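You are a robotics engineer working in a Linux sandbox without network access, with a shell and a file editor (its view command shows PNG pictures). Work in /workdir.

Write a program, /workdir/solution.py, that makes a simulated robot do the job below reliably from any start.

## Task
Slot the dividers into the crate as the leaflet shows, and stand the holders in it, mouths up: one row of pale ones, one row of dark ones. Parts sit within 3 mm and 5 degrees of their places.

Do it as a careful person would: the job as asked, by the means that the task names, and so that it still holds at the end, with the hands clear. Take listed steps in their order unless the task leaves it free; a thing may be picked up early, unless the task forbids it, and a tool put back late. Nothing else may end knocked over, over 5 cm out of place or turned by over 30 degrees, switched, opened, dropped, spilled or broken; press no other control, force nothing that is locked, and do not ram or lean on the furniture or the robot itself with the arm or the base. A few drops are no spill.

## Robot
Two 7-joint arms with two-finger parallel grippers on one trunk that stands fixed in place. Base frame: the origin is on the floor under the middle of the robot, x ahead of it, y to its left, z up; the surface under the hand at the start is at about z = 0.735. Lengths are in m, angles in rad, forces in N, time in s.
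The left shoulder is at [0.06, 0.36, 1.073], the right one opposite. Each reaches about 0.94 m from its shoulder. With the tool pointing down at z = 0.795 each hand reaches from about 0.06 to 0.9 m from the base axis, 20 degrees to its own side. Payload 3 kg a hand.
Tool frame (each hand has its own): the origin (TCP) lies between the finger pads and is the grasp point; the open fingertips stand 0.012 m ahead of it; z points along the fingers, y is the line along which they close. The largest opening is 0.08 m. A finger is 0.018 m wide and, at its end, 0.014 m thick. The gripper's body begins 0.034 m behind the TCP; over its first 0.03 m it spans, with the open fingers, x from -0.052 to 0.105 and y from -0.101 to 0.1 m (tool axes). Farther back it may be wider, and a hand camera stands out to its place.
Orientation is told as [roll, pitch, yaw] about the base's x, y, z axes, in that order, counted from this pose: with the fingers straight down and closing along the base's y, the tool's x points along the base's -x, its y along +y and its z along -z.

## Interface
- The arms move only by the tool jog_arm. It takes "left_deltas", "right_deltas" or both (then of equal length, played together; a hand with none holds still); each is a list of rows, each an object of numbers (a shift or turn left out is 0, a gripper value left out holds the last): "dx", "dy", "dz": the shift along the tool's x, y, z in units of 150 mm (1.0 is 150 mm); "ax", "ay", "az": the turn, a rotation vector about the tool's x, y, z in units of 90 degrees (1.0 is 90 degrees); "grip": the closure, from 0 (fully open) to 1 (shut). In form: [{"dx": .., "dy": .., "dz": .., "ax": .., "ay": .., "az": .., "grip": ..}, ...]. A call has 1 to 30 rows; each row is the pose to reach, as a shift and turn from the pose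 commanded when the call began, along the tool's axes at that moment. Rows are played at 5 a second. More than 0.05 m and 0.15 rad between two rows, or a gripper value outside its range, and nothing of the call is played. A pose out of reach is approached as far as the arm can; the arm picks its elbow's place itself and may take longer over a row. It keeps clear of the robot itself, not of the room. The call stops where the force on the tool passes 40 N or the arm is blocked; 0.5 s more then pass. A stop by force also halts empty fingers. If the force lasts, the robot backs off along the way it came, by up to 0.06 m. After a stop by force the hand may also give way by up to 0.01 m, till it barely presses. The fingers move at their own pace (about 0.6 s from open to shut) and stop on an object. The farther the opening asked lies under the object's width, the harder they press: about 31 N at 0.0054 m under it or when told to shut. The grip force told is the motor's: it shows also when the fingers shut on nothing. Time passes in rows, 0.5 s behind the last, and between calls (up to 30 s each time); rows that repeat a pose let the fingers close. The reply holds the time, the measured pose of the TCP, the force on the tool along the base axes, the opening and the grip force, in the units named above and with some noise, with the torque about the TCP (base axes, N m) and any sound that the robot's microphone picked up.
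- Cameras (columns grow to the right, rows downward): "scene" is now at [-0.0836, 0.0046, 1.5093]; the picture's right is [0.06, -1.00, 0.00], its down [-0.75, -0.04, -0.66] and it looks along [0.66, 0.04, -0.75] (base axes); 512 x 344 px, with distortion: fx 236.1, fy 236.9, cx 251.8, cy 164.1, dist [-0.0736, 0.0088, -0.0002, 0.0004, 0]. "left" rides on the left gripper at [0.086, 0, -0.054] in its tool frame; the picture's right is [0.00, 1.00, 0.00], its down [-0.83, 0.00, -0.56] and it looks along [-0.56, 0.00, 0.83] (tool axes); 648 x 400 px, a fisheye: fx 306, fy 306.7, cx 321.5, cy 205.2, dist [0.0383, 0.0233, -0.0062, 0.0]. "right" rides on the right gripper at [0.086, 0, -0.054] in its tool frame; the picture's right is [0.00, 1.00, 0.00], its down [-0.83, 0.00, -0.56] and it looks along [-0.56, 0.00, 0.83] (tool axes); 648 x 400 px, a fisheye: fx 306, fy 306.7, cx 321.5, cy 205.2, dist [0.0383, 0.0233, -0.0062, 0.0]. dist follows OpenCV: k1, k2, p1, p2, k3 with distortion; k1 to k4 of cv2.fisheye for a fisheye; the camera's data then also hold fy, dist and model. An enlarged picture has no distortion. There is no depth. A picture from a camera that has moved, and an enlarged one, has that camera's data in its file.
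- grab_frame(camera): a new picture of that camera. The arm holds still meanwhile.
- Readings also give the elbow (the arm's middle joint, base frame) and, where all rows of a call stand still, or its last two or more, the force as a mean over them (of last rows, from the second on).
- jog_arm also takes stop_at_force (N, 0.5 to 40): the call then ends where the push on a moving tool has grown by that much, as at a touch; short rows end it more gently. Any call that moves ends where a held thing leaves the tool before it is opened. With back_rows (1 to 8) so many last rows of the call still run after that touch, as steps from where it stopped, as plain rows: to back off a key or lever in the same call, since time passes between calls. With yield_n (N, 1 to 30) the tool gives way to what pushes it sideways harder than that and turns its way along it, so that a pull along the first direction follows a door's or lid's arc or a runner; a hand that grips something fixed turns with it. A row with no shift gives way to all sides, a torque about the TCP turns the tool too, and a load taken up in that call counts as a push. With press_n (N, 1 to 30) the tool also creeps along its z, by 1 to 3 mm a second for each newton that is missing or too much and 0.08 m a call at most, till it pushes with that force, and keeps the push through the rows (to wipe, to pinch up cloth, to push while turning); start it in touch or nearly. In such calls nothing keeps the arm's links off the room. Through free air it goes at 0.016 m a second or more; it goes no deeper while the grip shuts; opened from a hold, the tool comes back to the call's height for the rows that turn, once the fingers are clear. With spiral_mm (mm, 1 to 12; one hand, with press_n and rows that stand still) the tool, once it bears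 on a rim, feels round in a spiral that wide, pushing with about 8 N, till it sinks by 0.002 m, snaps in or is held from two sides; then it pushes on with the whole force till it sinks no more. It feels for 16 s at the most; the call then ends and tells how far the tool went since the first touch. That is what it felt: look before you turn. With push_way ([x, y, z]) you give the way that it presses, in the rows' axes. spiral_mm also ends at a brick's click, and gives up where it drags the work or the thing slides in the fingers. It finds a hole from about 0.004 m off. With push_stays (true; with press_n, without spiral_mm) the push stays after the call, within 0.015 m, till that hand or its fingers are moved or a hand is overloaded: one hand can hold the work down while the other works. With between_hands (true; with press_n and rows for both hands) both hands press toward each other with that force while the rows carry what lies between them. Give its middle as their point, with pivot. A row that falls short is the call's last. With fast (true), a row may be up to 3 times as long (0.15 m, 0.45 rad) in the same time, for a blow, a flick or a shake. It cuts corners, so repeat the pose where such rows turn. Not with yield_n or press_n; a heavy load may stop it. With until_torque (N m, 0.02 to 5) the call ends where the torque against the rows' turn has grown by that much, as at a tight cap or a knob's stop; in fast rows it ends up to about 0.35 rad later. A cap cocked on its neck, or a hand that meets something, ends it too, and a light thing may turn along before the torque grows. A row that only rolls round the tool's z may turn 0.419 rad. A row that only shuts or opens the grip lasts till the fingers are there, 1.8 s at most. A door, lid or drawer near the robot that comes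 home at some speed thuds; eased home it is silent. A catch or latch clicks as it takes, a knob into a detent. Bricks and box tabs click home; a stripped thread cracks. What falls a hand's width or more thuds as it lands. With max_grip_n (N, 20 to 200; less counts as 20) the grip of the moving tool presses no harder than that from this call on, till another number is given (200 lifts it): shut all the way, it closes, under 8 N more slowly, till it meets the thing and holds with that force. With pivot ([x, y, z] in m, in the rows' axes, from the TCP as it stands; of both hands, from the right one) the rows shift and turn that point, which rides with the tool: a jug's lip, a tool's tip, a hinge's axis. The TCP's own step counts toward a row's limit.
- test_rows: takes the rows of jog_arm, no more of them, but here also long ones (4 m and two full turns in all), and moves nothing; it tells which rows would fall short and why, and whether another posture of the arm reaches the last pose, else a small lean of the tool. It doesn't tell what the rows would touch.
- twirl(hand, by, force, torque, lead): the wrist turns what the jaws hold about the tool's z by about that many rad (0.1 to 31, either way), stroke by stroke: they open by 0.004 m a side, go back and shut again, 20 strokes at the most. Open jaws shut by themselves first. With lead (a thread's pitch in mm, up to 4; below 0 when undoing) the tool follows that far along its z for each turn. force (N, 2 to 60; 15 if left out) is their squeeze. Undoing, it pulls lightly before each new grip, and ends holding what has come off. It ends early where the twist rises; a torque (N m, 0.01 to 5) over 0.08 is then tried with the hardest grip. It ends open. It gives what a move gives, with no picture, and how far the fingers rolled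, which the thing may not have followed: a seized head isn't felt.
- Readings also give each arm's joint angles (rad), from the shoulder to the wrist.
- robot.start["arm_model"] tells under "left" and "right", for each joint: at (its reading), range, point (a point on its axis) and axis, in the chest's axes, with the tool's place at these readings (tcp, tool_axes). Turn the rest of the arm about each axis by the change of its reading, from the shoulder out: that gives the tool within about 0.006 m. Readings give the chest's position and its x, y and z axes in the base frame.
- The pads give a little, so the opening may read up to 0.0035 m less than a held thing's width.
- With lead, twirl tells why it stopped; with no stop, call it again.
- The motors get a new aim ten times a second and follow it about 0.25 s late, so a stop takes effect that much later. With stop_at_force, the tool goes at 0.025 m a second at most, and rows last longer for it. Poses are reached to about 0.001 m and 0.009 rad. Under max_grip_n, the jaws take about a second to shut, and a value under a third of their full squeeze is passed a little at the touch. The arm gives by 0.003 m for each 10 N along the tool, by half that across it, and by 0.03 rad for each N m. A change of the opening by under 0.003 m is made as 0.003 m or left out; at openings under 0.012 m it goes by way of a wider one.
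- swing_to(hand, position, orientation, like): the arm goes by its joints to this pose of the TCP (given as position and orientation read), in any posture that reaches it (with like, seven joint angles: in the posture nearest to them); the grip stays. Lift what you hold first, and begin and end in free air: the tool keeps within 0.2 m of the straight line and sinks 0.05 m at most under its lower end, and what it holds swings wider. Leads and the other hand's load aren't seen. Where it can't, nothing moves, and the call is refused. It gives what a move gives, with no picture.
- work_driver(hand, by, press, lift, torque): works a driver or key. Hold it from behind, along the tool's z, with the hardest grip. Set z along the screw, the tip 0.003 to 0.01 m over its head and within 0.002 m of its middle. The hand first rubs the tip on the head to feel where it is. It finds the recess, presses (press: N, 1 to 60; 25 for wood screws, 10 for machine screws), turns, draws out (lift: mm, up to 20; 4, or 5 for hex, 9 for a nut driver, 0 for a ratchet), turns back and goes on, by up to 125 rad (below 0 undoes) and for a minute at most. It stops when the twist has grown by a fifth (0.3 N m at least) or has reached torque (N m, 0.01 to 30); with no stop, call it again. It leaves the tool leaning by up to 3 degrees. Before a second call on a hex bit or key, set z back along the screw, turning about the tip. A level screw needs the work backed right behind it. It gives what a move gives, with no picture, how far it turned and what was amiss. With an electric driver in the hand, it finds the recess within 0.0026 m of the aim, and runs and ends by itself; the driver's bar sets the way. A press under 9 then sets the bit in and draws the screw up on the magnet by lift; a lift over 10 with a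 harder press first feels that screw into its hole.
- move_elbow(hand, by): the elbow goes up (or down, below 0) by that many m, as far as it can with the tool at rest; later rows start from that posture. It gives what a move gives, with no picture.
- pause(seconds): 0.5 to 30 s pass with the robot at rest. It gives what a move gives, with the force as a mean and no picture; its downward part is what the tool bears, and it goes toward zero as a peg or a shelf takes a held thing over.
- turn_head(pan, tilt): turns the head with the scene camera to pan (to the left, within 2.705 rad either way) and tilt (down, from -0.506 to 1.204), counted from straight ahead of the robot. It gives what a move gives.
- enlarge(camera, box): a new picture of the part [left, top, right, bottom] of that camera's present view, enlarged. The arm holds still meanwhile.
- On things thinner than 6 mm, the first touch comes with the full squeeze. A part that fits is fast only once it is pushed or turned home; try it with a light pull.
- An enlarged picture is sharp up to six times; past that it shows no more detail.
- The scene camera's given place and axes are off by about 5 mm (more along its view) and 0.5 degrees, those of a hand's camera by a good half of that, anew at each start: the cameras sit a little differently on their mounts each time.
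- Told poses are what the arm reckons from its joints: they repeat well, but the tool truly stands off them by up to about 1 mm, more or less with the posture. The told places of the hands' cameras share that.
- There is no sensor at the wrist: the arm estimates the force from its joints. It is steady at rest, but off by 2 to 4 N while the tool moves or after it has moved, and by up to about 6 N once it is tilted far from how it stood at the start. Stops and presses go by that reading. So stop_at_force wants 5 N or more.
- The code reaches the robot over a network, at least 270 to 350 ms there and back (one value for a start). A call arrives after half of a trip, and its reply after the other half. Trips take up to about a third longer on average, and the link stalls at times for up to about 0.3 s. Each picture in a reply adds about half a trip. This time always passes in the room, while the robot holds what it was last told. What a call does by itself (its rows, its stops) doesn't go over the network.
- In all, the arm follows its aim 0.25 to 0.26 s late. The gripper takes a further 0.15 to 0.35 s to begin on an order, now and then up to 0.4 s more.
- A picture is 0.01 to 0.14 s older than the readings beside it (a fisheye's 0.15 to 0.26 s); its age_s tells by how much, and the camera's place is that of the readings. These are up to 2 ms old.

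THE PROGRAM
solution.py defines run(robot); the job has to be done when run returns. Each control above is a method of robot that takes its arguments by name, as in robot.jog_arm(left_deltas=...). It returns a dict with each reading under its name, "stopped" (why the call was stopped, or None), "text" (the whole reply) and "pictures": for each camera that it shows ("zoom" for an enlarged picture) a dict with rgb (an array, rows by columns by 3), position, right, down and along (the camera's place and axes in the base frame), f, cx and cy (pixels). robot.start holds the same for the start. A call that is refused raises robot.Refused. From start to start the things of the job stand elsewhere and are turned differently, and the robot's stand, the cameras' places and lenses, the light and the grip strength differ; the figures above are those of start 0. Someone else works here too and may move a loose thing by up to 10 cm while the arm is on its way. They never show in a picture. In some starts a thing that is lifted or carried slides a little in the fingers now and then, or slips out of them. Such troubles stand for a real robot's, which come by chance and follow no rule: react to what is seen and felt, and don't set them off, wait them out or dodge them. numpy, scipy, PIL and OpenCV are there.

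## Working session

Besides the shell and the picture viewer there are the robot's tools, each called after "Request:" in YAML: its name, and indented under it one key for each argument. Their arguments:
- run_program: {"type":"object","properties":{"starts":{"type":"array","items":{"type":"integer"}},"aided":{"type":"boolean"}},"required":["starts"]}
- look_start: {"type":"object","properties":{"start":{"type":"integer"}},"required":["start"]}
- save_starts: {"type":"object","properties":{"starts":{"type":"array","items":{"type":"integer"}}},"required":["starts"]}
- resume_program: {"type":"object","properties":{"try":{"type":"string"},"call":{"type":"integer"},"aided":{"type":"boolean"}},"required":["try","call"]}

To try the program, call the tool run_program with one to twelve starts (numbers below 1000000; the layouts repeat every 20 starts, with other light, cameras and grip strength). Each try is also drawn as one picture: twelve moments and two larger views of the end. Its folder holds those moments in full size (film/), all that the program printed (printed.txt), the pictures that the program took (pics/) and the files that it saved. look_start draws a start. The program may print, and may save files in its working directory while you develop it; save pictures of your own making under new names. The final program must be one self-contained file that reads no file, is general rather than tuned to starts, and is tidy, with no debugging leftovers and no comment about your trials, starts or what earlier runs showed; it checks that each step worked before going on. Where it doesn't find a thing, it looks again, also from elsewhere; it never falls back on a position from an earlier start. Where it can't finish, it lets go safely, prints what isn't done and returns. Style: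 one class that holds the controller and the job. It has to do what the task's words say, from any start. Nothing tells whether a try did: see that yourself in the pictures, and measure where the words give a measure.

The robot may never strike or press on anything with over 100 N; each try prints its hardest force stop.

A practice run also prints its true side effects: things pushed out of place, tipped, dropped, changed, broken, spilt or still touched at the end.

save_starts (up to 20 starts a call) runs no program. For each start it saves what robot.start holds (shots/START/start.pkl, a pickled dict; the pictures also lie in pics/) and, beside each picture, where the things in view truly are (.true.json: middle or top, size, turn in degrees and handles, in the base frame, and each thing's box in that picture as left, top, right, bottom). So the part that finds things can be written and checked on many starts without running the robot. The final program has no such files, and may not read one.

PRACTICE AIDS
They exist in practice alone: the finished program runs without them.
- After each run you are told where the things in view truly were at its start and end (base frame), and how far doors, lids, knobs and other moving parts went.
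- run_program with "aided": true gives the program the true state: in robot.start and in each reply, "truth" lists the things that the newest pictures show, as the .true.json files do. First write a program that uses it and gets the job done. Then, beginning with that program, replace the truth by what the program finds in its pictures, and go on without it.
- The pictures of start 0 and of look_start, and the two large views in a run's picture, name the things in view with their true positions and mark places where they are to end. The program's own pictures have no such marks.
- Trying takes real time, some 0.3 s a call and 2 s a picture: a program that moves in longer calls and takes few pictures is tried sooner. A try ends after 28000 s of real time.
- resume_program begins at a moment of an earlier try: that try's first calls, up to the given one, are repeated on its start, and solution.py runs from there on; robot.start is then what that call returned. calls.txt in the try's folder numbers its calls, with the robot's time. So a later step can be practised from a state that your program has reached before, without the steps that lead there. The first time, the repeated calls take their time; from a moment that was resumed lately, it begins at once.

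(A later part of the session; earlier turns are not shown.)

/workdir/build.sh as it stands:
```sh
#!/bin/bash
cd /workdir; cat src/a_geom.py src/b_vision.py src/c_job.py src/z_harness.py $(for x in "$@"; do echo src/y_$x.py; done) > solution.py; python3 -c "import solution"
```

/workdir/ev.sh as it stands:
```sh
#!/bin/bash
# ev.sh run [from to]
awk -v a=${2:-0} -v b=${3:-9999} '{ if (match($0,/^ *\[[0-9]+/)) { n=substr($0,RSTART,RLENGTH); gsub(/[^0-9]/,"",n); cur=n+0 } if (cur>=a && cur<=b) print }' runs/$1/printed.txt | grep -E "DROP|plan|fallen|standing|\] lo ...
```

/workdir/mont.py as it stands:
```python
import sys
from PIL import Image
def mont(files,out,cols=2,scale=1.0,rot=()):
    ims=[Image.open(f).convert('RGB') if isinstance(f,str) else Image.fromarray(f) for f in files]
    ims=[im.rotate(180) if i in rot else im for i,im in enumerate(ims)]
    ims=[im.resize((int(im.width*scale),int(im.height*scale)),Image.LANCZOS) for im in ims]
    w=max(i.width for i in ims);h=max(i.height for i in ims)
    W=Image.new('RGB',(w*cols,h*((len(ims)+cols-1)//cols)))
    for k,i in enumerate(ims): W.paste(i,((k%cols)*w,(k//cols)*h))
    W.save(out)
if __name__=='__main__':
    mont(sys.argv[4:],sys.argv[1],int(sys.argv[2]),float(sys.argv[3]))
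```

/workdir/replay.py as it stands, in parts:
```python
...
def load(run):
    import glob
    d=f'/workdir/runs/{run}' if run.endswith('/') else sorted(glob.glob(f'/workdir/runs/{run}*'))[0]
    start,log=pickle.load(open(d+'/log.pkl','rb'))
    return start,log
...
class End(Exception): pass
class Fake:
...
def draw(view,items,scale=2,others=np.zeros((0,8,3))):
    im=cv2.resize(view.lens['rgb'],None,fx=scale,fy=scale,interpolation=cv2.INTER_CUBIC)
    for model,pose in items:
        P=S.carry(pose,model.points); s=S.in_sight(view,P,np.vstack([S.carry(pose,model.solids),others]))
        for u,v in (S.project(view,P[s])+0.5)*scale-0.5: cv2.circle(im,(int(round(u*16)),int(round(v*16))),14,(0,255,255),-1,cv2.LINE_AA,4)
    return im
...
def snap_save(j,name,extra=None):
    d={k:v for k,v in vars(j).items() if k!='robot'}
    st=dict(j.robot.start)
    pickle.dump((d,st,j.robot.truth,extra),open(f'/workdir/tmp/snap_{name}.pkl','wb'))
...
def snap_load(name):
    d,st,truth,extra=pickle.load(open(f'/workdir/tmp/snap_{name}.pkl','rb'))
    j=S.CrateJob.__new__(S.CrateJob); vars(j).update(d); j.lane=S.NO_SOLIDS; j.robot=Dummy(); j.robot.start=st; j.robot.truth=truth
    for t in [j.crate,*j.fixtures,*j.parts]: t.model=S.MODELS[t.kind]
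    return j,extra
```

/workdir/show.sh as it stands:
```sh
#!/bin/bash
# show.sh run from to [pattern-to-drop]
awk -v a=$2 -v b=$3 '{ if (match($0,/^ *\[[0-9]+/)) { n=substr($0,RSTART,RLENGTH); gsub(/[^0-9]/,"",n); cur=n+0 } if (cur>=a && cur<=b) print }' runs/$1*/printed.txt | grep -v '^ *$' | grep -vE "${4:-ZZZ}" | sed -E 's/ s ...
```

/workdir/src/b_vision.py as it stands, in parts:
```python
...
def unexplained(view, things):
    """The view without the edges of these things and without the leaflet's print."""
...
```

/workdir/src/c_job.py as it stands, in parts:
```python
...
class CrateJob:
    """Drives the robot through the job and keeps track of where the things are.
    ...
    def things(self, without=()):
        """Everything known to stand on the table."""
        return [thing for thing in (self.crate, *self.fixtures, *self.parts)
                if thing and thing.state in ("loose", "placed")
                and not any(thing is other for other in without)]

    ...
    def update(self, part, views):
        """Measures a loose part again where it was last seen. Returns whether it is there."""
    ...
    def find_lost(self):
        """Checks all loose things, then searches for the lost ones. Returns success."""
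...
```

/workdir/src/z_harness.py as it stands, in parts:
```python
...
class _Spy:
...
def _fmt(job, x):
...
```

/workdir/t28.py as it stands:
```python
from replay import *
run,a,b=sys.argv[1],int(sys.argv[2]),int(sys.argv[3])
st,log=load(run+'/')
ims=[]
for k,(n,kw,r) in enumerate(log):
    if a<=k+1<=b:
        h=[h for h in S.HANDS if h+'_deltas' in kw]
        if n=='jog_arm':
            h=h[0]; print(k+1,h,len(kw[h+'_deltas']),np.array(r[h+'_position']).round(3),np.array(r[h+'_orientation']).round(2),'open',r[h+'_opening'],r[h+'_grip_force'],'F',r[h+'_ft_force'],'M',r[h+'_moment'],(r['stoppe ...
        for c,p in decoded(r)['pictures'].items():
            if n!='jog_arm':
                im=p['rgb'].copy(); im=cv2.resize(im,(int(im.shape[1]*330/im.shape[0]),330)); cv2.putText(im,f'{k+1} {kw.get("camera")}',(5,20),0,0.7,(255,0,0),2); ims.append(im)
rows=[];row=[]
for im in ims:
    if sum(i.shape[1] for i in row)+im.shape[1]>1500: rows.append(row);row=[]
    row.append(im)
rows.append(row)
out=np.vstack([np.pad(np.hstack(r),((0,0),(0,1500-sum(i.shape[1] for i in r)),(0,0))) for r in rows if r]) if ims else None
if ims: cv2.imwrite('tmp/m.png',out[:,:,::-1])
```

```bash
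cd /workdir; for s in 9 3 11 18; do echo "== $s"; ./ev.sh 021_start$s | grep -v "heard" | head -48; done
```

```text
== 9
[47] DROP m[414.4,-479.7,985.7]
[47] lost pale(0.414,-0.444,0.948 y21.3 l18.9 t87) 0.0000
[68] fallen pale(0.523,-0.547,0.766 y-18.8 l86.8 t87) fit[s0.73 n614]
[70] plan pale(0.523,-0.547,0.766 y-18.8 l86.8 t87) right 3 grip[[14,0,98] z[-0.82,0,-0.57] w67 sk0]
[85] set down m[0.9,-0.1,0.7,-0,-3,2.7]
[107] standing pale(0.494,0.480,0.794 y24.6 l0 t0)
[119] DROP m[336.5,241.6,986.1]
[119] lost pale(0.301,0.263,0.955 y87.5 l34.3 t85) 0.0000
[140] fallen pale(0.173,0.276,0.772 y-156 l85.2 t85) fit[s0.79 n848]
[280] DROP m[591.8,201.5,985.4]
[280] lost pale(0.636,0.192,0.960 y-94.1 l26.4 t86) 0.0000
[356] fallen pale(0.870,-0.323,0.877 y-111 l171.7 t0) fit[s0.81 n118]
   [413] TEXT ['left hand oor: row 24 (row 24: joint 2,4 at its end; short by 0.008 m and 0.07 rad)']
   [415] TEXT ['left hand oor: row 2 (row 2: joint 2,4 at its end; short by 0.013 m and 0.087 rad)']
[420] fallen pale(0.202,0.281,0.771 y-153.4 l85.5 t85) fit[s0.79 n624]
Not done. Still to be put into the crate: {'long': 1,'short': 3,'pale': 2,'dark': 4}
real 1996 cpu 461 calls 465
== 3
[47] DROP m[536.8,321.8,985.1]
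[47] lost pale(0.585,0.334,0.968 y-76.9 l34.2 t0) 0.0000
[68] fallen pale(0.486,0.314,0.766 y-163.1 l86.9 t87) fit[s0.74 n731]
[83] set down m[-0.1,-0.9,1,-0.8,-0,-3.6]
[97] DROP m[580,453.5,985.2]
[97] lost pale(0.579,0.501,0.963 y-10.3 l34.3 t87) 0.0000
[118] fallen pale(0.605,0.637,0.767 y63.4 l86.7 t87) fit[s0.76 n668]
[120] plan pale(0.605,0.637,0.767 y63.4 l86.7 t87) left 4.9 grip[[14,0,98] z[-0.82,0,-0.57] w67 sk0]
[135] set down m[0.6,1.1,0.4,1.6,0.8,5.9]
[216] set down m[0.2,-0.1,1,-0.4,-1.4,3.2]
[233] DROP m[665.4,363,985.5]
[233] lost pale(0.671,0.314,0.968 y-171.1 l34.2 t0) 0.0000
[254] fallen pale(0.566,0.446,0.766 y107.7 l86.9 t87) fit[s0.77 n564]
[269] set down m[0.9,0.4,1.1,3,-3,-2.5]
[273] plan pale(0.566,0.446,0.766 y107.7 l86.9 t87) left 3.1 grip[[14,0,98] z[-0.82,0,-0.57] w67 sk0]
[288] set down m[-0.3,0,0.8,-2.8,6.8,-1.7]
[295] plan pale(0.482,0.314,0.767 y-167.8 l86.9 t87) left 11.8 grip[[23,0,88] z[-1,0,-0] w66 sk0]
[309] set down m[0.5,0.8,0.4,6.2,9,-3.6]
[313] plan pale(0.494,0.335,0.767 y65.2 l87.6 t87) left 4.1 grip[[14,0,98] z[-0.82,0,-0.57] w67 sk0]
[329] set down m[-0.9,0.2,0.5,1.2,3.9,-3.3]
[400] DROP m[432.5,-305.2,987.3]
[400] lost dark(0.475,-0.286,0.963 y-51 l34 t0) 0.0000
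[421] fallen dark(0.413,-0.406,0.767 y-102.5 l87.4 t87) fit[s0.79 n647]
[423] plan dark(0.413,-0.406,0.767 y-102.5 l87.4 t87) right 2.6 grip[[14,0,98] z[-0.82,0,-0.57] w67 sk0]
[438] set down m[-1.6,0.3,1,-2.6,7.8,-6.8]
[478] DROP m[425.4,-159.6,985.3]
[478] lost dark(0.428,-0.152,0.934 y-86.8 l34.6 t0) 0.0000
Not done. Still to be put into the crate: {'long': 1,'short': 3,'pale': 0,'dark': 3}
real 2543 cpu 615 calls 584
== 11
[47] DROP m[352,164.5,985.9]
[47] lost pale(0.348,0.169,0.934 y-18.2 l34.2 t0) 0.0000
[154] fallen pale(0.779,-0.097,0.886 y127.2 l117.6 t0) fit[s0.55 n101]
[166] DROP m[428.4,-476.2,985.5]
[166] lost pale(0.389,-0.471,0.952 y47.9 l34.4 t0) 0.0000
[274] fallen pale(0.779,-0.096,0.887 y126.3 l118.3 t0) fit[s0.54 n101]
[370] fallen pale(0.780,-0.221,0.888 y-117.3 l126.5 t0) fit[s0.58 n141]
[386] set down m[0.4,0.2,1.1,-0.5,-0.3,-2.6]
[391] plan pale(0.780,-0.221,0.888 y-117.3 l126.5 t0) right 10.8 grip[[7,0,60] z[-1,0,-0] w64 sk0]
[503] fallen pale(0.777,-0.097,0.882 y125.7 l118.7 t0) fit[s0.53 n106]
[514] fallen pale(0.931,-0.366,0.902 y158.8 l176.2 t0) fit[s0.67 n199]
[544] plan pale(0.777,-0.097,0.882 y125.7 l118.7 t0) left 11.4 grip[[10,0,25] z[-0.91,0,0.42] w60 sk0]
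DEV CAP
real 4500 cpu 1769 calls 609
== 18
[47] DROP m[416.6,444.3,985.4]
[47] lost pale(0.412,0.396,0.968 y178.3 l34.4 t0) 0.0000
Not done. Still to be put into the crate: {'long': 1,'short': 3,'pale': 4,'dark': 4}
real 988 cpu 412 calls 153
```

```bash
cd /workdir && grep -h "\] fallen" runs/01[6-9]*/printed.txt runs/02*/printed.txt | sed -E 's/ s0\.[0-9]+ err/ err/; s/ e\[.*//; s/^\[[0-9]+ [0-9]+s\] fallen //' | awk '{n=$NF; sub("n","",n); print n, $0}' | sort -n | head -32 | cut -c1-120; python3 t28.py 021_start9 281 302 | tail -3
```

```text
101 pale(0.779,-0.096,0.887 y126.3 l118.3 err 64.5,-206.5,92.8 44.3d t0) fit[s0.54 n101
101 pale(0.779,-0.097,0.886 y127.2 l117.6 err 64.2,-206.7,91.8 -44.8d t0) fit[s0.55 n101
106 pale(0.777,-0.097,0.882 y125.7 l118.7 err 62.0,-206.8,88.3 43.7d t0) fit[s0.53 n106
118 pale(0.870,-0.323,0.877 y-111.0 l171.7 err 368.6,-213.3,75.5 -24.0d t0) fit[s0.81 n118
127 pale(0.778,0.010,0.890 y-131.1 l68.0 err 64.6,-55.6,95.8 -36.1d t0) fit[s0.62 n127
141 pale(0.780,-0.221,0.888 y-117.3 l126.5 err 65.0,-330.7,93.6 -19.3d t0) fit[s0.58 n141
199 pale(0.931,-0.366,0.902 y158.8 l176.2 err 216.4,-475.9,108.1 -13.2d t0) fit[s0.67 n199
462 short(0.495,-0.303,0.764 y158.8 l90.1 err -0.7,0.2,0.5 -0.2d t90) fit[s0.87 n462
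482 short(0.566,-0.106,0.797 y-136.1 l67.1 err -1.0,-1.3,2.5 -0.1d t68) fit[s0.79 n482
516 short(0.540,-0.153,0.764 y-17.1 l89.8 err 0.6,-0.1,-0.1 -0.1d t90) fit[s0.83 n516
547 short(0.706,-0.004,0.756 y98.1 l46.3 err 183.2,170.2,-16.5 -80.9d t0) fit[s0.69 n547
549 short(0.656,-0.099,0.744 y179.9 l75.1 err 0.1,1.3,-0.5 -0.1d t74) fit[s0.81 n549
551 short(0.581,-0.085,0.739 y-171.0 l89.9 err 0.6,0.4,0.8 -0.0d t90) fit[s0.81 n551
557 pale(0.234,0.303,0.767 y120.9 l86.9 err -1.6,0.7,-0.1 -15.1d t87) fit[s0.80 n557
564 pale(0.566,0.446,0.766 y107.7 l86.9 err 0.1,0.6,-0.9 -7.3d t87) fit[s0.77 n564
566 short(0.511,-0.217,0.784 y89.0 l90.6 err -0.5,0.2,-0.3 -0.0d t90) fit[s0.78 n566
603 short(0.512,-0.097,0.739 y-171.3 l90.0 err 0.5,0.3,0.8 -0.3d t90) fit[s0.73 n603
614 pale(0.523,-0.547,0.766 y-18.8 l86.8 err 0.4,0.1,-0.7 2.2d t87) fit[s0.73 n614
616 short(0.688,-0.098,0.737 y180.0 l89.9 err -0.2,0.7,-0.6 -0.0d t90) fit[s0.79 n616
618 short(0.589,-0.186,0.764 y179.7 l89.7 err -0.3,-0.7,-0.1 -0.3d t90) fit[s0.84 n618
624 pale(0.202,0.281,0.771 y-153.4 l85.5 err -1.8,-0.7,0.7 -28.4d t85) fit[s0.79 n624
641 short(0.516,-0.159,0.742 y-160.6 l98.9 err 0.2,-0.6,-0.3 -0.6d t100) fit[s0.84 n641
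646 pale(0.622,0.520,0.766 y63.1 l86.9 err -0.2,1.8,-0.8 -10.9d t87) fit[s0.80 n646
647 dark(0.413,-0.406,0.767 y-102.5 l87.4 err -0.9,0.5,0.5 16.5d t87) fit[s0.79 n647
663 short(0.690,-0.099,0.738 y177.5 l89.6 err -0.0,0.5,-0.3 -0.5d t89) fit[s0.80 n663
663 short(0.693,-0.101,0.737 y174.6 l90.1 err 0.3,0.6,-0.6 -0.4d t90) fit[s0.79 n663
664 short(0.695,-0.102,0.738 y173.6 l90.2 err 0.2,0.9,-0.5 -0.4d t90) fit[s0.80 n664
668 pale(0.605,0.637,0.767 y63.4 l86.7 err 0.8,0.7,-0.2 -10.6d t87) fit[s0.76 n668
669 short(0.692,-0.101,0.738 y174.7 l89.8 err 0.4,0.6,-0.2 -0.3d t90) fit[s0.77 n669
690 short(0.718,-0.193,0.768 y101.0 l135.8 err 177.8,157.1,-4.5 -79.0d t0) fit[s0.56 n690
697 short(0.697,-0.104,0.738 y171.5 l90.0 err 0.4,0.2,-0.5 -0.5d t90) fit[s0.79 n697
704 pale(0.404,0.452,0.766 y-152.4 l86.9 err -1.1,-0.4,-1.3 1.6d t87) fit[s0.75 n704
298 left 20 [0.613 0.16  1.005] [-0.   -0.    0.94] open 0.0799 0.0 F [0.9, 0.7, -2.5] M [-0.23, 0.13, -0.18] 
300 left 14 [0.439 0.5   1.12 ] [ 0.  -0.  -0.3] open 0.0799 0.0 F [-0.2, 1.0, -2.0] M [-0.23, -0.01, -0.1] 
301 right 17 [ 0.44  -0.501  1.119] [ 0.   -0.    0.31] open 0.0223 0.1 F [-0.8, 0.4, -0.7] M [-0.1, -0.04, 0.16] 
```

```bash
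cd /workdir && cat src/b_vision.py
```

```text
# ------------------------------------------------------------------------------------ vision

def told_pose(picture):
    axes = np.c_[picture["right"], picture["down"], picture["along"]]
    return frame(picture["position"], Rotation.from_matrix(axes).as_matrix())


def make_view(camera, picture, error):
    """A picture ready for measuring. `error` holds the camera's mounting error as a twist."""
    image = cv2.GaussianBlur(picture["rgb"].astype(np.float32), (0, 0), 0.8)
    image *= 100 / max(np.median(image), 20)
    lit = np.ones(image.shape[:2], np.uint8)
    if picture.get("model") == "fisheye":
        rows, columns = np.indices(lit.shape)
        lit[np.hypot(columns - picture["cx"], rows - picture["cy"]) > 1.1 * picture["f"]] = 0
    lit[:3], lit[-3:], lit[:, :3], lit[:, -3:] = 0, 0, 0, 0
    return Record(camera=camera, lens=picture, told=told_pose(picture), error=error, image=image, lit=lit,
                  du=cv2.Scharr(image, -1, 1, 0) / 32, dv=cv2.Scharr(image, -1, 0, 1) / 32,
                  hands=NO_SOLIDS, tool=None, opening=None)


def eye_pose(view):
    return view.told @ twist(view.error)


def project(view, points):
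    """The pixels at which points of the base frame show."""
    lens = view.lens
    x, y, z = np.moveaxis(carry(inverse(eye_pose(view)), points), -1, 0)
    if lens.get("model") == "fisheye":
        radius = np.hypot(x, y) + 1e-12
        angle = np.minimum(np.arctan2(radius, z), 1.5)
        scale = angle * np.polyval([*lens["dist"][::-1], 1], angle ** 2) / radius
        u, v = x * scale, y * scale
    else:
        z = np.maximum(z, 1e-3)
        u, v = np.clip(x / z, -9, 9), np.clip(y / z, -9, 9)
        if lens.get("model") == "radial":
            k1, k2, p1, p2, k3 = lens["dist"]
            r2 = u * u + v * v
            gain = 1 + r2 * (k1 + r2 * (k2 + r2 * k3))
            u, v = (u * gain + 2 * p1 * u * v + p2 * (r2 + 2 * u * u),
                    v * gain + 2 * p2 * u * v + p1 * (r2 + 2 * v * v))
    return np.stack([u * lens["f"] + lens["cx"], v * lens.get("fy", lens["f"]) + lens["cy"]], -1)


def sample(image, pixels, method=cv2.INTER_LINEAR):
    flat = pixels.astype(np.float32).reshape(-1, 2)
    grid = np.pad(flat, ((0, 256 - len(flat) % 256), (0, 0))).reshape(-1, 256, 2)
    values = cv2.remap(image, grid, None, method).reshape(-1, *image.shape[2:])
    return values[:len(flat)].reshape(pixels.shape[:-1] + image.shape[2:])


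def in_sight(view, points, solids):
    """Which of the points lie in the picture with neither a solid nor a hand before them."""
    eye = eye_pose(view)[:3, 3]
    seen = sample(view.lit, project(view, points), cv2.INTER_NEAREST) > 0
    seen[seen] = ~hidden(points[seen], eye, view.hands, -0.002)
    seen[seen] = ~hidden(points[seen], eye, solids)
    return seen


def hulls(things):
    return np.vstack([NO_SOLIDS, *(carry(thing.pose, thing.model.hull) for thing in things)])


def match_edges(view, model, pose, others, reach):
    """Pairs the model's visible points with picture edges at most `reach` pixels across."""
    points = carry(pose, model.points)
    index = np.flatnonzero(in_sight(view, points, np.vstack([carry(pose, model.solids), others])))
    if not len(index):
        return None
    points = points[index]
    pixels = project(view, points)
    along = project(view, points + 0.001 * model.ways[index] @ pose[:3, :3].T) - pixels
    length = np.linalg.norm(along, axis=1) + 1e-9
    along /= length[:, None]
    across = along[:, ::-1] * (1, -1)
    steps = np.arange(-reach - 0.5, reach + 0.75, 0.5)
    grid = pixels[:, None] + steps[:, None] * across[:, None]
    du, dv = (sum(sample(d, grid + k * along[:, None]) for k in (-1, 0, 1)) / 3
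              for d in (view.du, view.dv))
    normal, tangent = (np.linalg.norm(du * w[:, :1, None] + dv * w[:, 1:, None], axis=-1)
                       for w in (across, along))
    before, here, after = normal[:, :-2], normal[:, 1:-1], normal[:, 2:]
    clean = np.maximum(here - 1.5 * tangent[:, 1:-1], 0) * ((here >= before) & (here > after))
    strength = clean ** 2 / (clean ** 2 + 3.0 ** 2)
    best = (strength * clean ** 0.25 * np.exp(-(steps[1:-1] / reach) ** 2)).argmax(1)
    pick = np.arange(len(best)), best
    bend = np.minimum(before[pick] + after[pick] - 2 * here[pick], -1e-6)
    offset = steps[1:-1][best] + np.clip(0.25 * (before[pick] - after[pick]) / bend, -0.5, 0.5)
    scale = view.lens["f"] / np.linalg.norm(points - view.told[:3, 3], axis=1)
    return Record(index=index, across=across, target=(pixels * across).sum(1) + offset,
                  offset=offset, strength=strength[pick], scale=scale,
                  share=np.minimum(1, 1000 * length * np.minimum(1 / scale, model.spans[index] / 2)))


def fit_edges(scenes, spread, reaches=(6, 4, 3, 2, 2), start=None):
    """Adjusts values so that models lie on the pictures' edges.

    `scenes(values)` lists (view, model, pose, hiding solids); `spread` tells how far from zero
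    each value is expected to lie. Returns the values and their remaining standard errors.
    """
    spread = np.array(spread, float)
    values = np.zeros(len(spread)) if start is None else np.array(start, float)
    hessian = np.diag(spread ** -2)
    for reach in reaches:
        matches = [match_edges(*scene, reach) for scene in scenes(values)]
        found = [m for m in matches if m]
        if not found:
            break

        def misses(trial):
            return np.concatenate([
                (project(view, carry(pose, model.points[m.index])) * m.across).sum(1) - m.target
                for (view, model, pose, _), m in zip(scenes(trial), matches) if m])

        miss = misses(values)
        slopes = np.stack([(misses(values + 1e-5 * axis) - miss) / 1e-5
                           for axis in np.eye(len(values))], 1)
        noise = np.concatenate([np.hypot(0.6, 0.0004 * m.scale) for m in found])
        trust = np.concatenate([m.strength * m.share for m in found]) / noise ** 2 / 4
        change = np.zeros(len(values))
        for width in (reach / 2, reach / 3, reach / 4, reach / 4):
            weight = trust / (1 + ((miss + slopes @ change) / np.maximum(width, noise)) ** 2) ** 2
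            hessian = slopes.T @ (weight[:, None] * slopes) + np.diag(spread ** -2)
            change = -np.linalg.solve(hessian, slopes.T @ (weight * miss) + values / spread ** 2)
        values = values + change
    return values, np.sqrt(np.diag(np.linalg.inv(hessian)))


def agreement(scenes):
    """The share of the visible model edges that the pictures show, and how many are visible."""
    hits = total = 0.0
    for scene in scenes:
        m = match_edges(*scene, 2.5)
        if m:
            tolerance = np.hypot(1.0, 0.0005 * m.scale)
            hits += (m.share * m.strength * np.exp(-(m.offset / tolerance) ** 2 / 2)).sum()
            total += m.share.sum()
    return hits / (total + 5), total


def fit_pose(views, model, pose, others, spread, reaches=(6, 4, 3, 2, 2), pivot=np.eye(4)):
    """Refines a pose; `spread` gives the leeway of its twist about `pivot`, in the pivot's axes.

    Where the first picture is a hand's, those of other cameras may be off against it a little.
    """
    free = np.flatnonzero(spread)
    back = inverse(pivot)
    first = views[0].camera
    guests = sorted({view.camera for view in views} - {first}) if first != "scene" else []

    def moved(values):
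        full = np.zeros(6)
        full[free] = values[:len(free)]
        return pose @ pivot @ twist(full) @ back

    def scenes(values):
        shifts = dict(zip(guests, values[len(free):].reshape(-1, 3)))
        return [(view, model, frame(shifts.get(view.camera, 0)) @ moved(values), others)
                for view in views]

    values, errors = fit_edges(scenes, [*np.array(spread)[free], *[0.0008] * 3 * len(guests)], reaches)
    score, count = agreement(scenes(values))
    return Record(pose=moved(values), score=score, count=count, errors=errors[:len(free)])


def evidence(fit):
    """Ranks rival fits: edges that show count for a fit, and those that are missing against it."""
    return (fit.score - 0.3) * np.sqrt(fit.count)


def edge_map(view, blur):
    """The picture's edge directions as blurred doubled-angle unit vectors."""
    slope = view.du + 1j * view.dv
    field = view.lit * (slope ** 2).sum(-1) / ((np.abs(slope) ** 2).sum(-1) + 3.0 ** 2)
    return cv2.GaussianBlur(np.dstack([field.real, field.imag]).astype(np.float32), (0, 0), blur)


def scan(view, model, poses, chosen, blur):
    """Rough scores of many poses: how well the chosen model points lie along picture edges."""
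    field = edge_map(view, blur)
    ends = np.stack([model.points[chosen], model.points[chosen] + 0.001 * model.ways[chosen]])
    scores = []
    for batch in np.array_split(poses, len(poses) // 200 + 1):
        a, b = (project(view, p @ batch[:, :3, :3].transpose(0, 2, 1) + batch[:, None, :3, 3])
                for p in ends)
        way = (b - a) @ (1, 1j)
        scores.append(-(sample(field, a) @ (1, -1j) * way ** 2 / (np.abs(way) ** 2 + 1e-3)).real.mean(1))
    return np.concatenate(scores)


def edge_field(views, xs, ys, z):
    """Edge directions of the pictures laid onto a level plane, as doubled-angle unit vectors."""
    plane = np.stack([*np.meshgrid(xs, ys), np.full((len(ys), len(xs)), z)], -1)
    total, cover = np.zeros(plane.shape[:2], np.complex64), np.zeros(plane.shape[:2], np.float32)
    for view in views:
        pixels = project(view, plane)
        image = cv2.GaussianBlur(sample(view.image, pixels), (0, 0), 0.6)
        lit = cv2.erode(sample(view.lit, pixels, cv2.INTER_NEAREST), np.ones((3, 3)))
        slope = (cv2.Scharr(image, -1, 1, 0) + 1j * cv2.Scharr(image, -1, 0, 1)) / 32
        total += lit * (slope ** 2).sum(-1) / ((np.abs(slope) ** 2).sum(-1) + 4.0 ** 2)
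        cover += lit
    return total / np.maximum(cover, 1)


def search(views, points, ways, region, yaws, count, step=0.0015, apart=0.03):
    """The best places (score, x, y, yaw) for an outline whose points have fixed heights."""
    margin = int(np.linalg.norm(points[:, :2], axis=1).max() / step) + 2
    xs, ys = (np.arange(a - margin * step, b + margin * step, step) for a, b in region)
    levels = np.round((points[:, 2] - points[:, 2].max()) / 0.005)
    fields = {level: edge_field(views, xs, ys, points[levels == level, 2].mean())
              for level in np.unique(levels)}
    shape = len(ys) - 2 * margin, len(xs) - 2 * margin
    best, best_yaw = np.full(shape, -1, np.float32), np.zeros(shape, np.float32)
    for yaw in yaws:
        spot = (points[:, 0] + 1j * points[:, 1]) * np.exp(1j * yaw) / step + margin * (1 + 1j)
        way = -np.exp(2j * (np.arctan2(ways[:, 1], ways[:, 0]) + yaw))
        score = np.zeros(shape, np.float32)
        for level, field in fields.items():
            stencil = np.zeros((2 * margin + 1, 2 * margin + 1), np.complex64)
            on = levels == level
            np.add.at(stencil, (np.rint(spot[on].imag).astype(int),
                                np.rint(spot[on].real).astype(int)), way[on])
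            score += cv2.matchTemplate(*(np.dstack([a.real, a.imag]).astype(np.float32)
                                         for a in (field, stencil)), cv2.TM_CCORR)
        better = score > best
        best[better], best_yaw[better] = score[better], yaw
    places = []
    for _ in range(count):
        row, column = np.unravel_index(best.argmax(), shape)
        places.append((best[row, column] / len(points), xs[column + margin], ys[row + margin],
                       best_yaw[row, column]))
        cv2.circle(best, (int(column), int(row)), int(apart / step), -1, -1)
    return [place for place in places if place[0] > 0]


def unexplained(view, things):
    """The view without the edges of these things and without the leaflet's print."""
    lit = view.lit.copy()
    for thing in things:
        printed = thing.kind == "leaflet"
        points = carry(thing.pose, skin(thing.model.hull, 0.008) if printed else thing.model.points)
        points = points[in_sight(view, points, np.vstack([carry(thing.pose, thing.model.solids),
                                                          hulls(t for t in things if t is not thing)]))]
        sizes = view.lens["f"] * (0.012 if printed else 0.0025) / np.linalg.norm(points - view.told[:3, 3], axis=1)
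        for (u, v), size in zip(np.rint(project(view, points)), np.ceil(sizes)):
            cv2.circle(lit, (int(u), int(v)), int(size), 0, -1)
    return Record(**{**vars(view), "lit": lit})


def edge_volume(views, points, solids):
    """For each point in space a quadratic form: how well the pictures show an edge through it
    that runs in a given direction. A point that doesn't show gets a middling value."""
    forms, cover = np.zeros((len(points), 3, 3), np.float32), np.zeros(len(points), np.float32)
    for view in views:
        index = np.flatnonzero(in_sight(view, points, solids))
        pixels = project(view, points[index])
        ways = np.stack([(project(view, points[index] + 0.001 * axis) - pixels) @ (1, 1j)
                         for axis in np.eye(3)], 1)
        ways /= np.linalg.norm(ways, axis=1, keepdims=True) / np.sqrt(2)
        blur = 0.0025 * view.lens["f"] / np.linalg.norm(points.mean(0) - view.told[:3, 3])
        edges = sample(edge_map(view, blur), pixels) @ (1, -1j)
        forms[index] -= (edges[:, None, None] * ways[:, :, None] * ways[:, None]).real
        cover[index] += 1
    unseen = np.maximum(len(views) / 2 - cover, 0)[:, None]
    return (forms.reshape(-1, 9) + 0.12 * unseen * np.eye(3).ravel()) / (cover[:, None] + unseen)


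def tumbles(model):
    """Orientations that cover all the ways in which a fallen part may lie."""
    size = np.ptp(model.hull[0], axis=0)
    count = int(4 * np.pi * (size.max() / 0.022) ** 2)
    heights = np.linspace(-1, 1, count)
    if size[2] > size[0]:
        base, rolls = np.eye(3), np.arange(0, 90, 15)
    else:
        base, rolls = turn((0, -np.pi / 2, 0)), np.arange(0, 180, 15)
        heights = heights[(heights >= 0) & (heights < 0.14 / size[0])]
    return [turn((0, 0, 2.39996 * k)) @ turn((0, np.arccos(height), 0)) @ turn((0, 0, roll)) @ base
            for k, height in enumerate(heights) for roll in np.radians(rolls)]


def search_space(views, model, centre, things, count, span=0.17, step=0.005):
    """The best rough poses, in any orientation, of a part that rests among things near `centre`."""
    offsets, solids = model.points - middle(model), hulls(things)
    margin = int(np.linalg.norm(offsets, axis=1).max() / step) + 1
    corner = np.array([centre[0] - span, centre[1] - span, TABLE + 0.003])
    inner = np.array([2 * span / step, 2 * span / step, 0.165 / step], int)
    forms = np.zeros((9, *(inner + 2 * margin)), np.float32)
    room = np.full(inner + 2 * margin, 100, np.int8)           # mm to the nearest thing
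    grid = corner[:2] + step * (np.indices(room.shape[:2]).reshape(2, -1).T - margin)
    for k in range(room.shape[2]):
        layer = np.c_[grid, np.full(len(grid), corner[2] + step * (k - margin))]
        depth = np.minimum(distances(layer, solids), layer[:, 2] - TABLE)
        room[:, :, k] = np.clip(1000 * depth, -100, 100).reshape(room.shape[:2])
        if -step < layer[0, 2] - TABLE < 0.22:
            forms[..., k] = edge_volume(views, layer, solids).T.reshape(forms.shape[:3])
    shell = skin(model.hull, 0.016) - middle(model)
    core = np.unique(shell - np.clip(shell, -0.009, 0.009), axis=0)
    depth = 1000 * min(0.009, np.ptp(shell, axis=0).min() / 2)
    spaced = np.diff(np.cumsum(model.spans) // 0.009, prepend=0) > 0
    points, offsets, axis = model.points[spaced], offsets[spaced], np.abs(model.ways[spaced]).argmax(1)

    def windows(points, axes):
        return [tuple(slice(a, a + n) for a, n in zip(cell, inner))
                for cell in np.rint(points @ axes.T / step).astype(int) + margin]

    found = []
    for axes in tumbles(model):
        eyes = [(view.told[:3, 3] - (*centre[:2], TABLE)) @ axes + middle(model) for view in views[:3]]
        shown = np.mean([~hidden(points, eye, model.solids) for eye in eyes], 0) > 0.5
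        volumes = np.tensordot(np.einsum("ik,jk->kij", axes, axes).reshape(3, 9).astype(np.float32), forms, 1)
        score, gap = np.zeros(inner, np.float32), np.full(inner, 100, np.int8)
        for k, window in zip(axis[shown], windows(offsets[shown], axes)):
            score += volumes[k][window]
        for window in windows(core, axes):
            np.minimum(gap, room[window], out=gap)
        score[np.abs(gap - depth) > 9] = -np.inf
        for _ in range(3):
            cell = np.array(np.unravel_index(score.argmax(), inner))
            found.append((score.max() / (shown.sum() + 10), frame(corner + step * cell - axes @ middle(model), axes)))
            score[tuple(slice(max(k - 8, 0), k + 9) for k in cell)] = -np.inf
    poses, boxes = [], np.ones((1, 8, 3))
    for _, pose in sorted(found, key=lambda pair: -pair[0]):
        box = carry(pose, model.hull[0])
        if np.linalg.norm(boxes[:, :, None] - box, axis=-1).min(1).max(1).min() > 0.012:
            poses.append(pose)
            boxes = np.vstack([boxes, [box]])
        if len(poses) == count:
            break
    return poses


def tone(views, points, solids):
    """The median colour at these points; a picture's median brightness counts as 100."""
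    colours = [sample(view.image, project(view, points))[in_sight(view, points, solids)]
               for view in views]
    colours = np.vstack(colours)
    return np.median(colours, 0) if len(colours) else np.zeros(3)
```

```bash
cd /workdir && cat t27.py t22.py; ./show.sh 021_start9 280 357 "update|crate" | cut -c1-250
```

```text
"""from a run's snapshot, replay find_lost up to the first find_fallen and save views"""
from replay import *
import io,contextlib,glob,os
def ff(self,part,views,centre):
    snap_save(self,NAME,(views,centre)); raise End('snap')
S.CrateJob.find_fallen=ff
for run in sys.argv[1:]:
    fake=Fake(run+'/')
    for f in sorted(glob.glob(f'runs/{run}/snap_*.pkl'),key=lambda f:int(f.split('_')[-1][:-4])):
        n=int(f.split('_')[-1][:-4])
        d,st,truth,_=pickle.load(open(f,'rb'))
        if not any(p.state=='lost' for p in d['parts']): continue
        j=S.CrateJob.__new__(S.CrateJob); vars(j).update(d); fake.k=n; j.robot=S._Spy(fake); j.robot.truth=truth; j.robot.n=n
        NAME=f'{run}_{n}'
        try:
            with contextlib.redirect_stdout(io.StringIO()): r=j.find_lost()
            print(NAME,'standing',r)
        except End as e: print(NAME,e,[p.kind for p in j.parts if p.state=='lost'],flush=True)
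from replay import *
import time,resource
for name in sys.argv[1:]:
    j,(views,centre)=snap_load(name)
    p=[p for p in j.parts if p.state=='lost'][0]
    t=time.time()
    import io,contextlib
    with contextlib.redirect_stdout(io.StringIO()): f=j.fallen(p,views,centre)
    if f.count: p.pose=f.pose; print(name,S._fmt(j,p),S._fmt(j,f),round(time.time()-t),flush=True)
    else: print(name,'none')
[280] DROP m[591.8,201.5,985.4]
[280] lost pale(0.636,0.192,0.960 y-94.1 l26.4 err -119.7,34.3,191.1 12.9d t86) 0.0000
   TRUTH [('bare ',[0.182,0.278,0.771],149.0,85),('bare ',[0.756,0.158,0.769],-107.0,86)]
   [283] TEXT ['left hand out of reach,approached as far as the arm can: row 1']
[302] fits 0.15 0.08 0.27 0.28 0.27 0.28 0.29 0.22 0.18 0.24 0.27 0.20 0.25 0.22 0.24 0.22 0.22 0.29 0.20 0.22 0.24 0.27 0.18 0.24 0.16 0.19 0.23 0.29
[302] fits 0.29 0.23 0.29 0.23 0.28 0.23 0.27 0.23
   [311] TEXT ['left hand out of reach,approached as far as the arm can: row 1']
[313] fits 0.11 0.06 0.44 0.32 0.30 0.29 0.35 0.37 0.50 0.30 0.22 0.30 0.22 0.23 0.30 0.36 0.29 0.35 0.41 0.27 0.21 0.27 0.39 0.18 0.21 0.34 0.24 0.43
[313] fits 0.60 0.22 0.41 0.34 0.57 0.18 0.48 0.31
[324] fits 0.09 0.09 0.23 0.19 0.23 0.27 0.36 0.34 0.28 0.20 0.11 0.18 0.14 0.20 0.14 0.21 0.22 0.22 0.14 0.27 0.20 0.24 0.13 0.27 0.26 0.28 0.14 0.26
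[324] fits 0.36 0.28 0.34 0.19 0.32 0.24 0.30 0.25
[335] fits 0.38 0.28 0.27 0.28 0.26 0.27 0.27 0.28 0.24 0.26 0.21 0.27 0.23 0.26 0.22 0.31 0.24 0.26 0.31 0.19 0.24 0.25 0.25 0.25 0.27 0.23 0.23 0.25
[335] fits 0.37 0.23 0.30 0.28 0.31 0.23 0.30 0.23
[345] fits 0.21 0.21 0.11 0.17 0.23 0.26 0.19 0.15 0.19 0.19 0.22 0.11 0.17 0.18 0.15 0.16 0.16 0.14 0.16 0.15 0.19 0.16 0.14 0.23 0.15 0.15 0.12 0.15
[345] fits 0.26 0.20 0.23 0.19 0.22 0.11 0.23 0.15
   [355] TEXT ['right hand out of reach,approached as far as the arm can: row 1']
[356] fits 0.09 0.14 0.52 0.79 0.38 0.71 0.69 0.80 0.49 0.65 0.75 0.61 0.75 0.49 0.55 0.83 0.77 0.63 0.57 0.43 0.58 0.49 0.61 0.71 0.39 0.68 0.36 0.81
[356] fits 0.83 0.50 0.81 0.82 0.82 0.82 0.84 0.45
[356] fallen pale(0.870,-0.323,0.877 y-111.0 l171.7 err 368.6,-213.3,75.5 -24.0d t0) fit[s0.81 n118]
```

View /workdir/tmp/m.png

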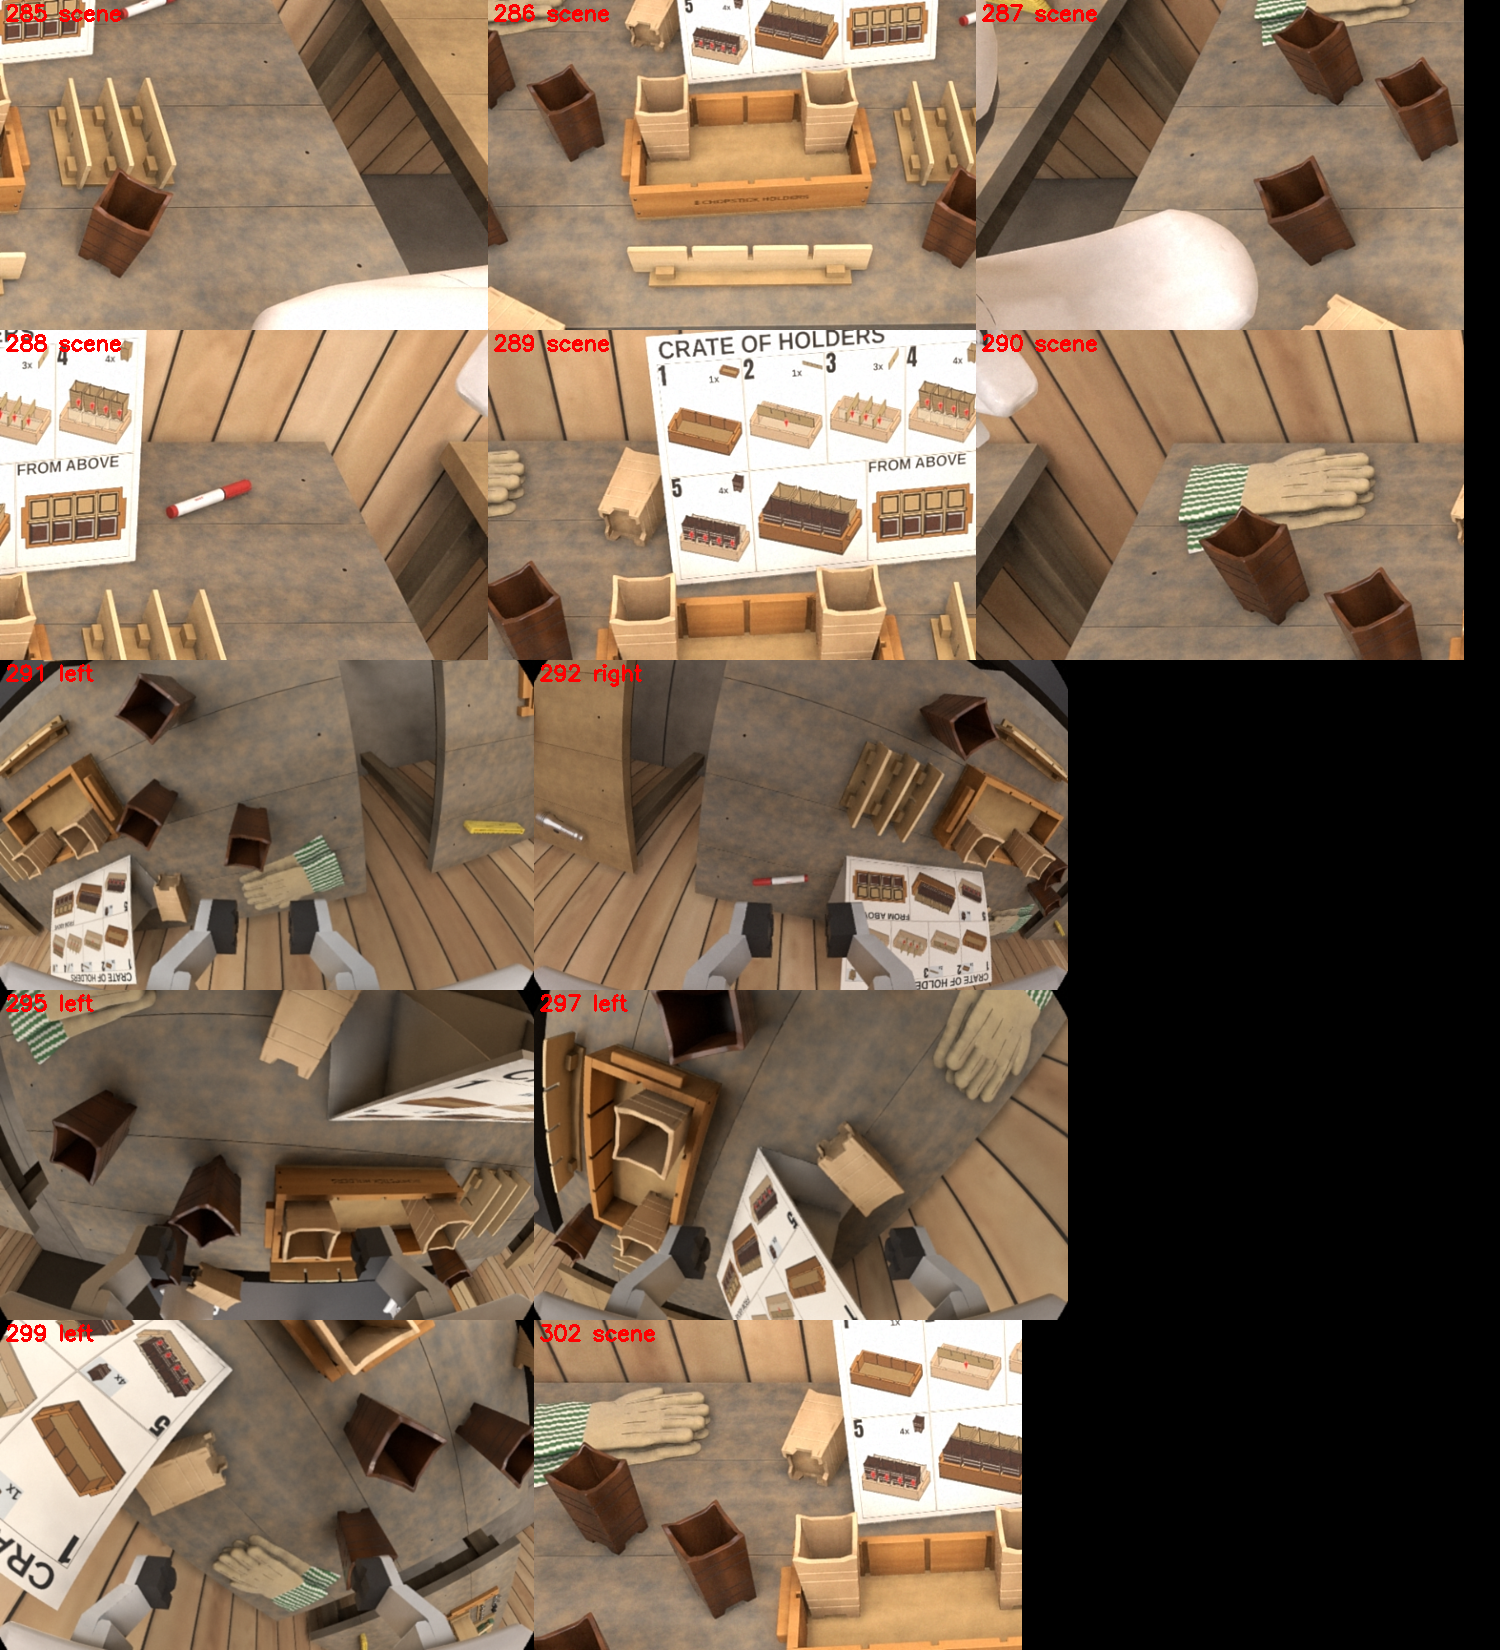

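```bash
cd /workdir && sed -i 's/S.CrateJob.find_fallen=ff/S.CrateJob.fallen=ff/' t27.py && ./build.sh && mkdir -p tmp/keep && cat > t34.py <<'EOF'
from replay import *
import io,contextlib
def ff(self,part,views,centre):
    snap_save(self,NAME,(views,centre)); raise End('snap')
real=S.CrateJob.fallen
S.CrateJob.fallen=ff
run,n=sys.argv[1],int(sys.argv[2])
fake=Fake(run+'/')
d,st,truth,_=pickle.load(open(f'runs/{run}/snap_{n}.pkl','rb'))
j=S.CrateJob.__new__(S.CrateJob); vars(j).update(d); fake.k=n; j.robot=S._Spy(fake); j.robot.truth=truth; j.robot.n=n
NAME=f'{run}_{n}'
try:
    with contextlib.redirect_stdout(io.StringIO()): j.find_lost()
except End as e: print(e)
j,(views,centre)=snap_load(NAME)
print(centre,[S._fmt(j,f) for f in j.fixtures if f.kind=='leaflet'])
ims=[draw(v,[(t.model,t.pose) for t in j.fixtures if t.kind=='leaflet'],1) for v in views]
ims=[im*(0.4+0.6*S.unexplained(v,j.things()).lit[...,None]) for im,v in zip(ims,views)]
ims=[cv2.resize(im.astype(np.uint8),(648,400)) for im in ims]
cv2.imwrite('tmp/m.png',np.vstack([np.hstack(ims[:2]),np.hstack(ims[2:4])])[...,::-1])
EOF
ls runs/021_start9/snap*; python3 t34.py 021_start9 280
```

```text
runs/021_start9/snap_120.pkl
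runs/021_start9/snap_140.pkl
runs/021_start9/snap_189.pkl
runs/021_start9/snap_245.pkl
runs/021_start9/snap_281.pkl
runs/021_start9/snap_356.pkl
runs/021_start9/snap_402.pkl
runs/021_start9/snap_420.pkl
runs/021_start9/snap_48.pkl
runs/021_start9/snap_68.pkl
runs/021_start9/snap_97.pklTraceback (most recent call last):
  File "/workdir/t34.py", line 9, in <module>
    d,st,truth,_=pickle.load(open(f'runs/{run}/snap_{n}.pkl','rb'))
                             ~~~~^^^^^^^^^^^^^^^^^^^^^^^^^^^^^^^^^
FileNotFoundError: [Errno 2] No such file or directory: 'runs/021_start9/snap_280.pkl'
```

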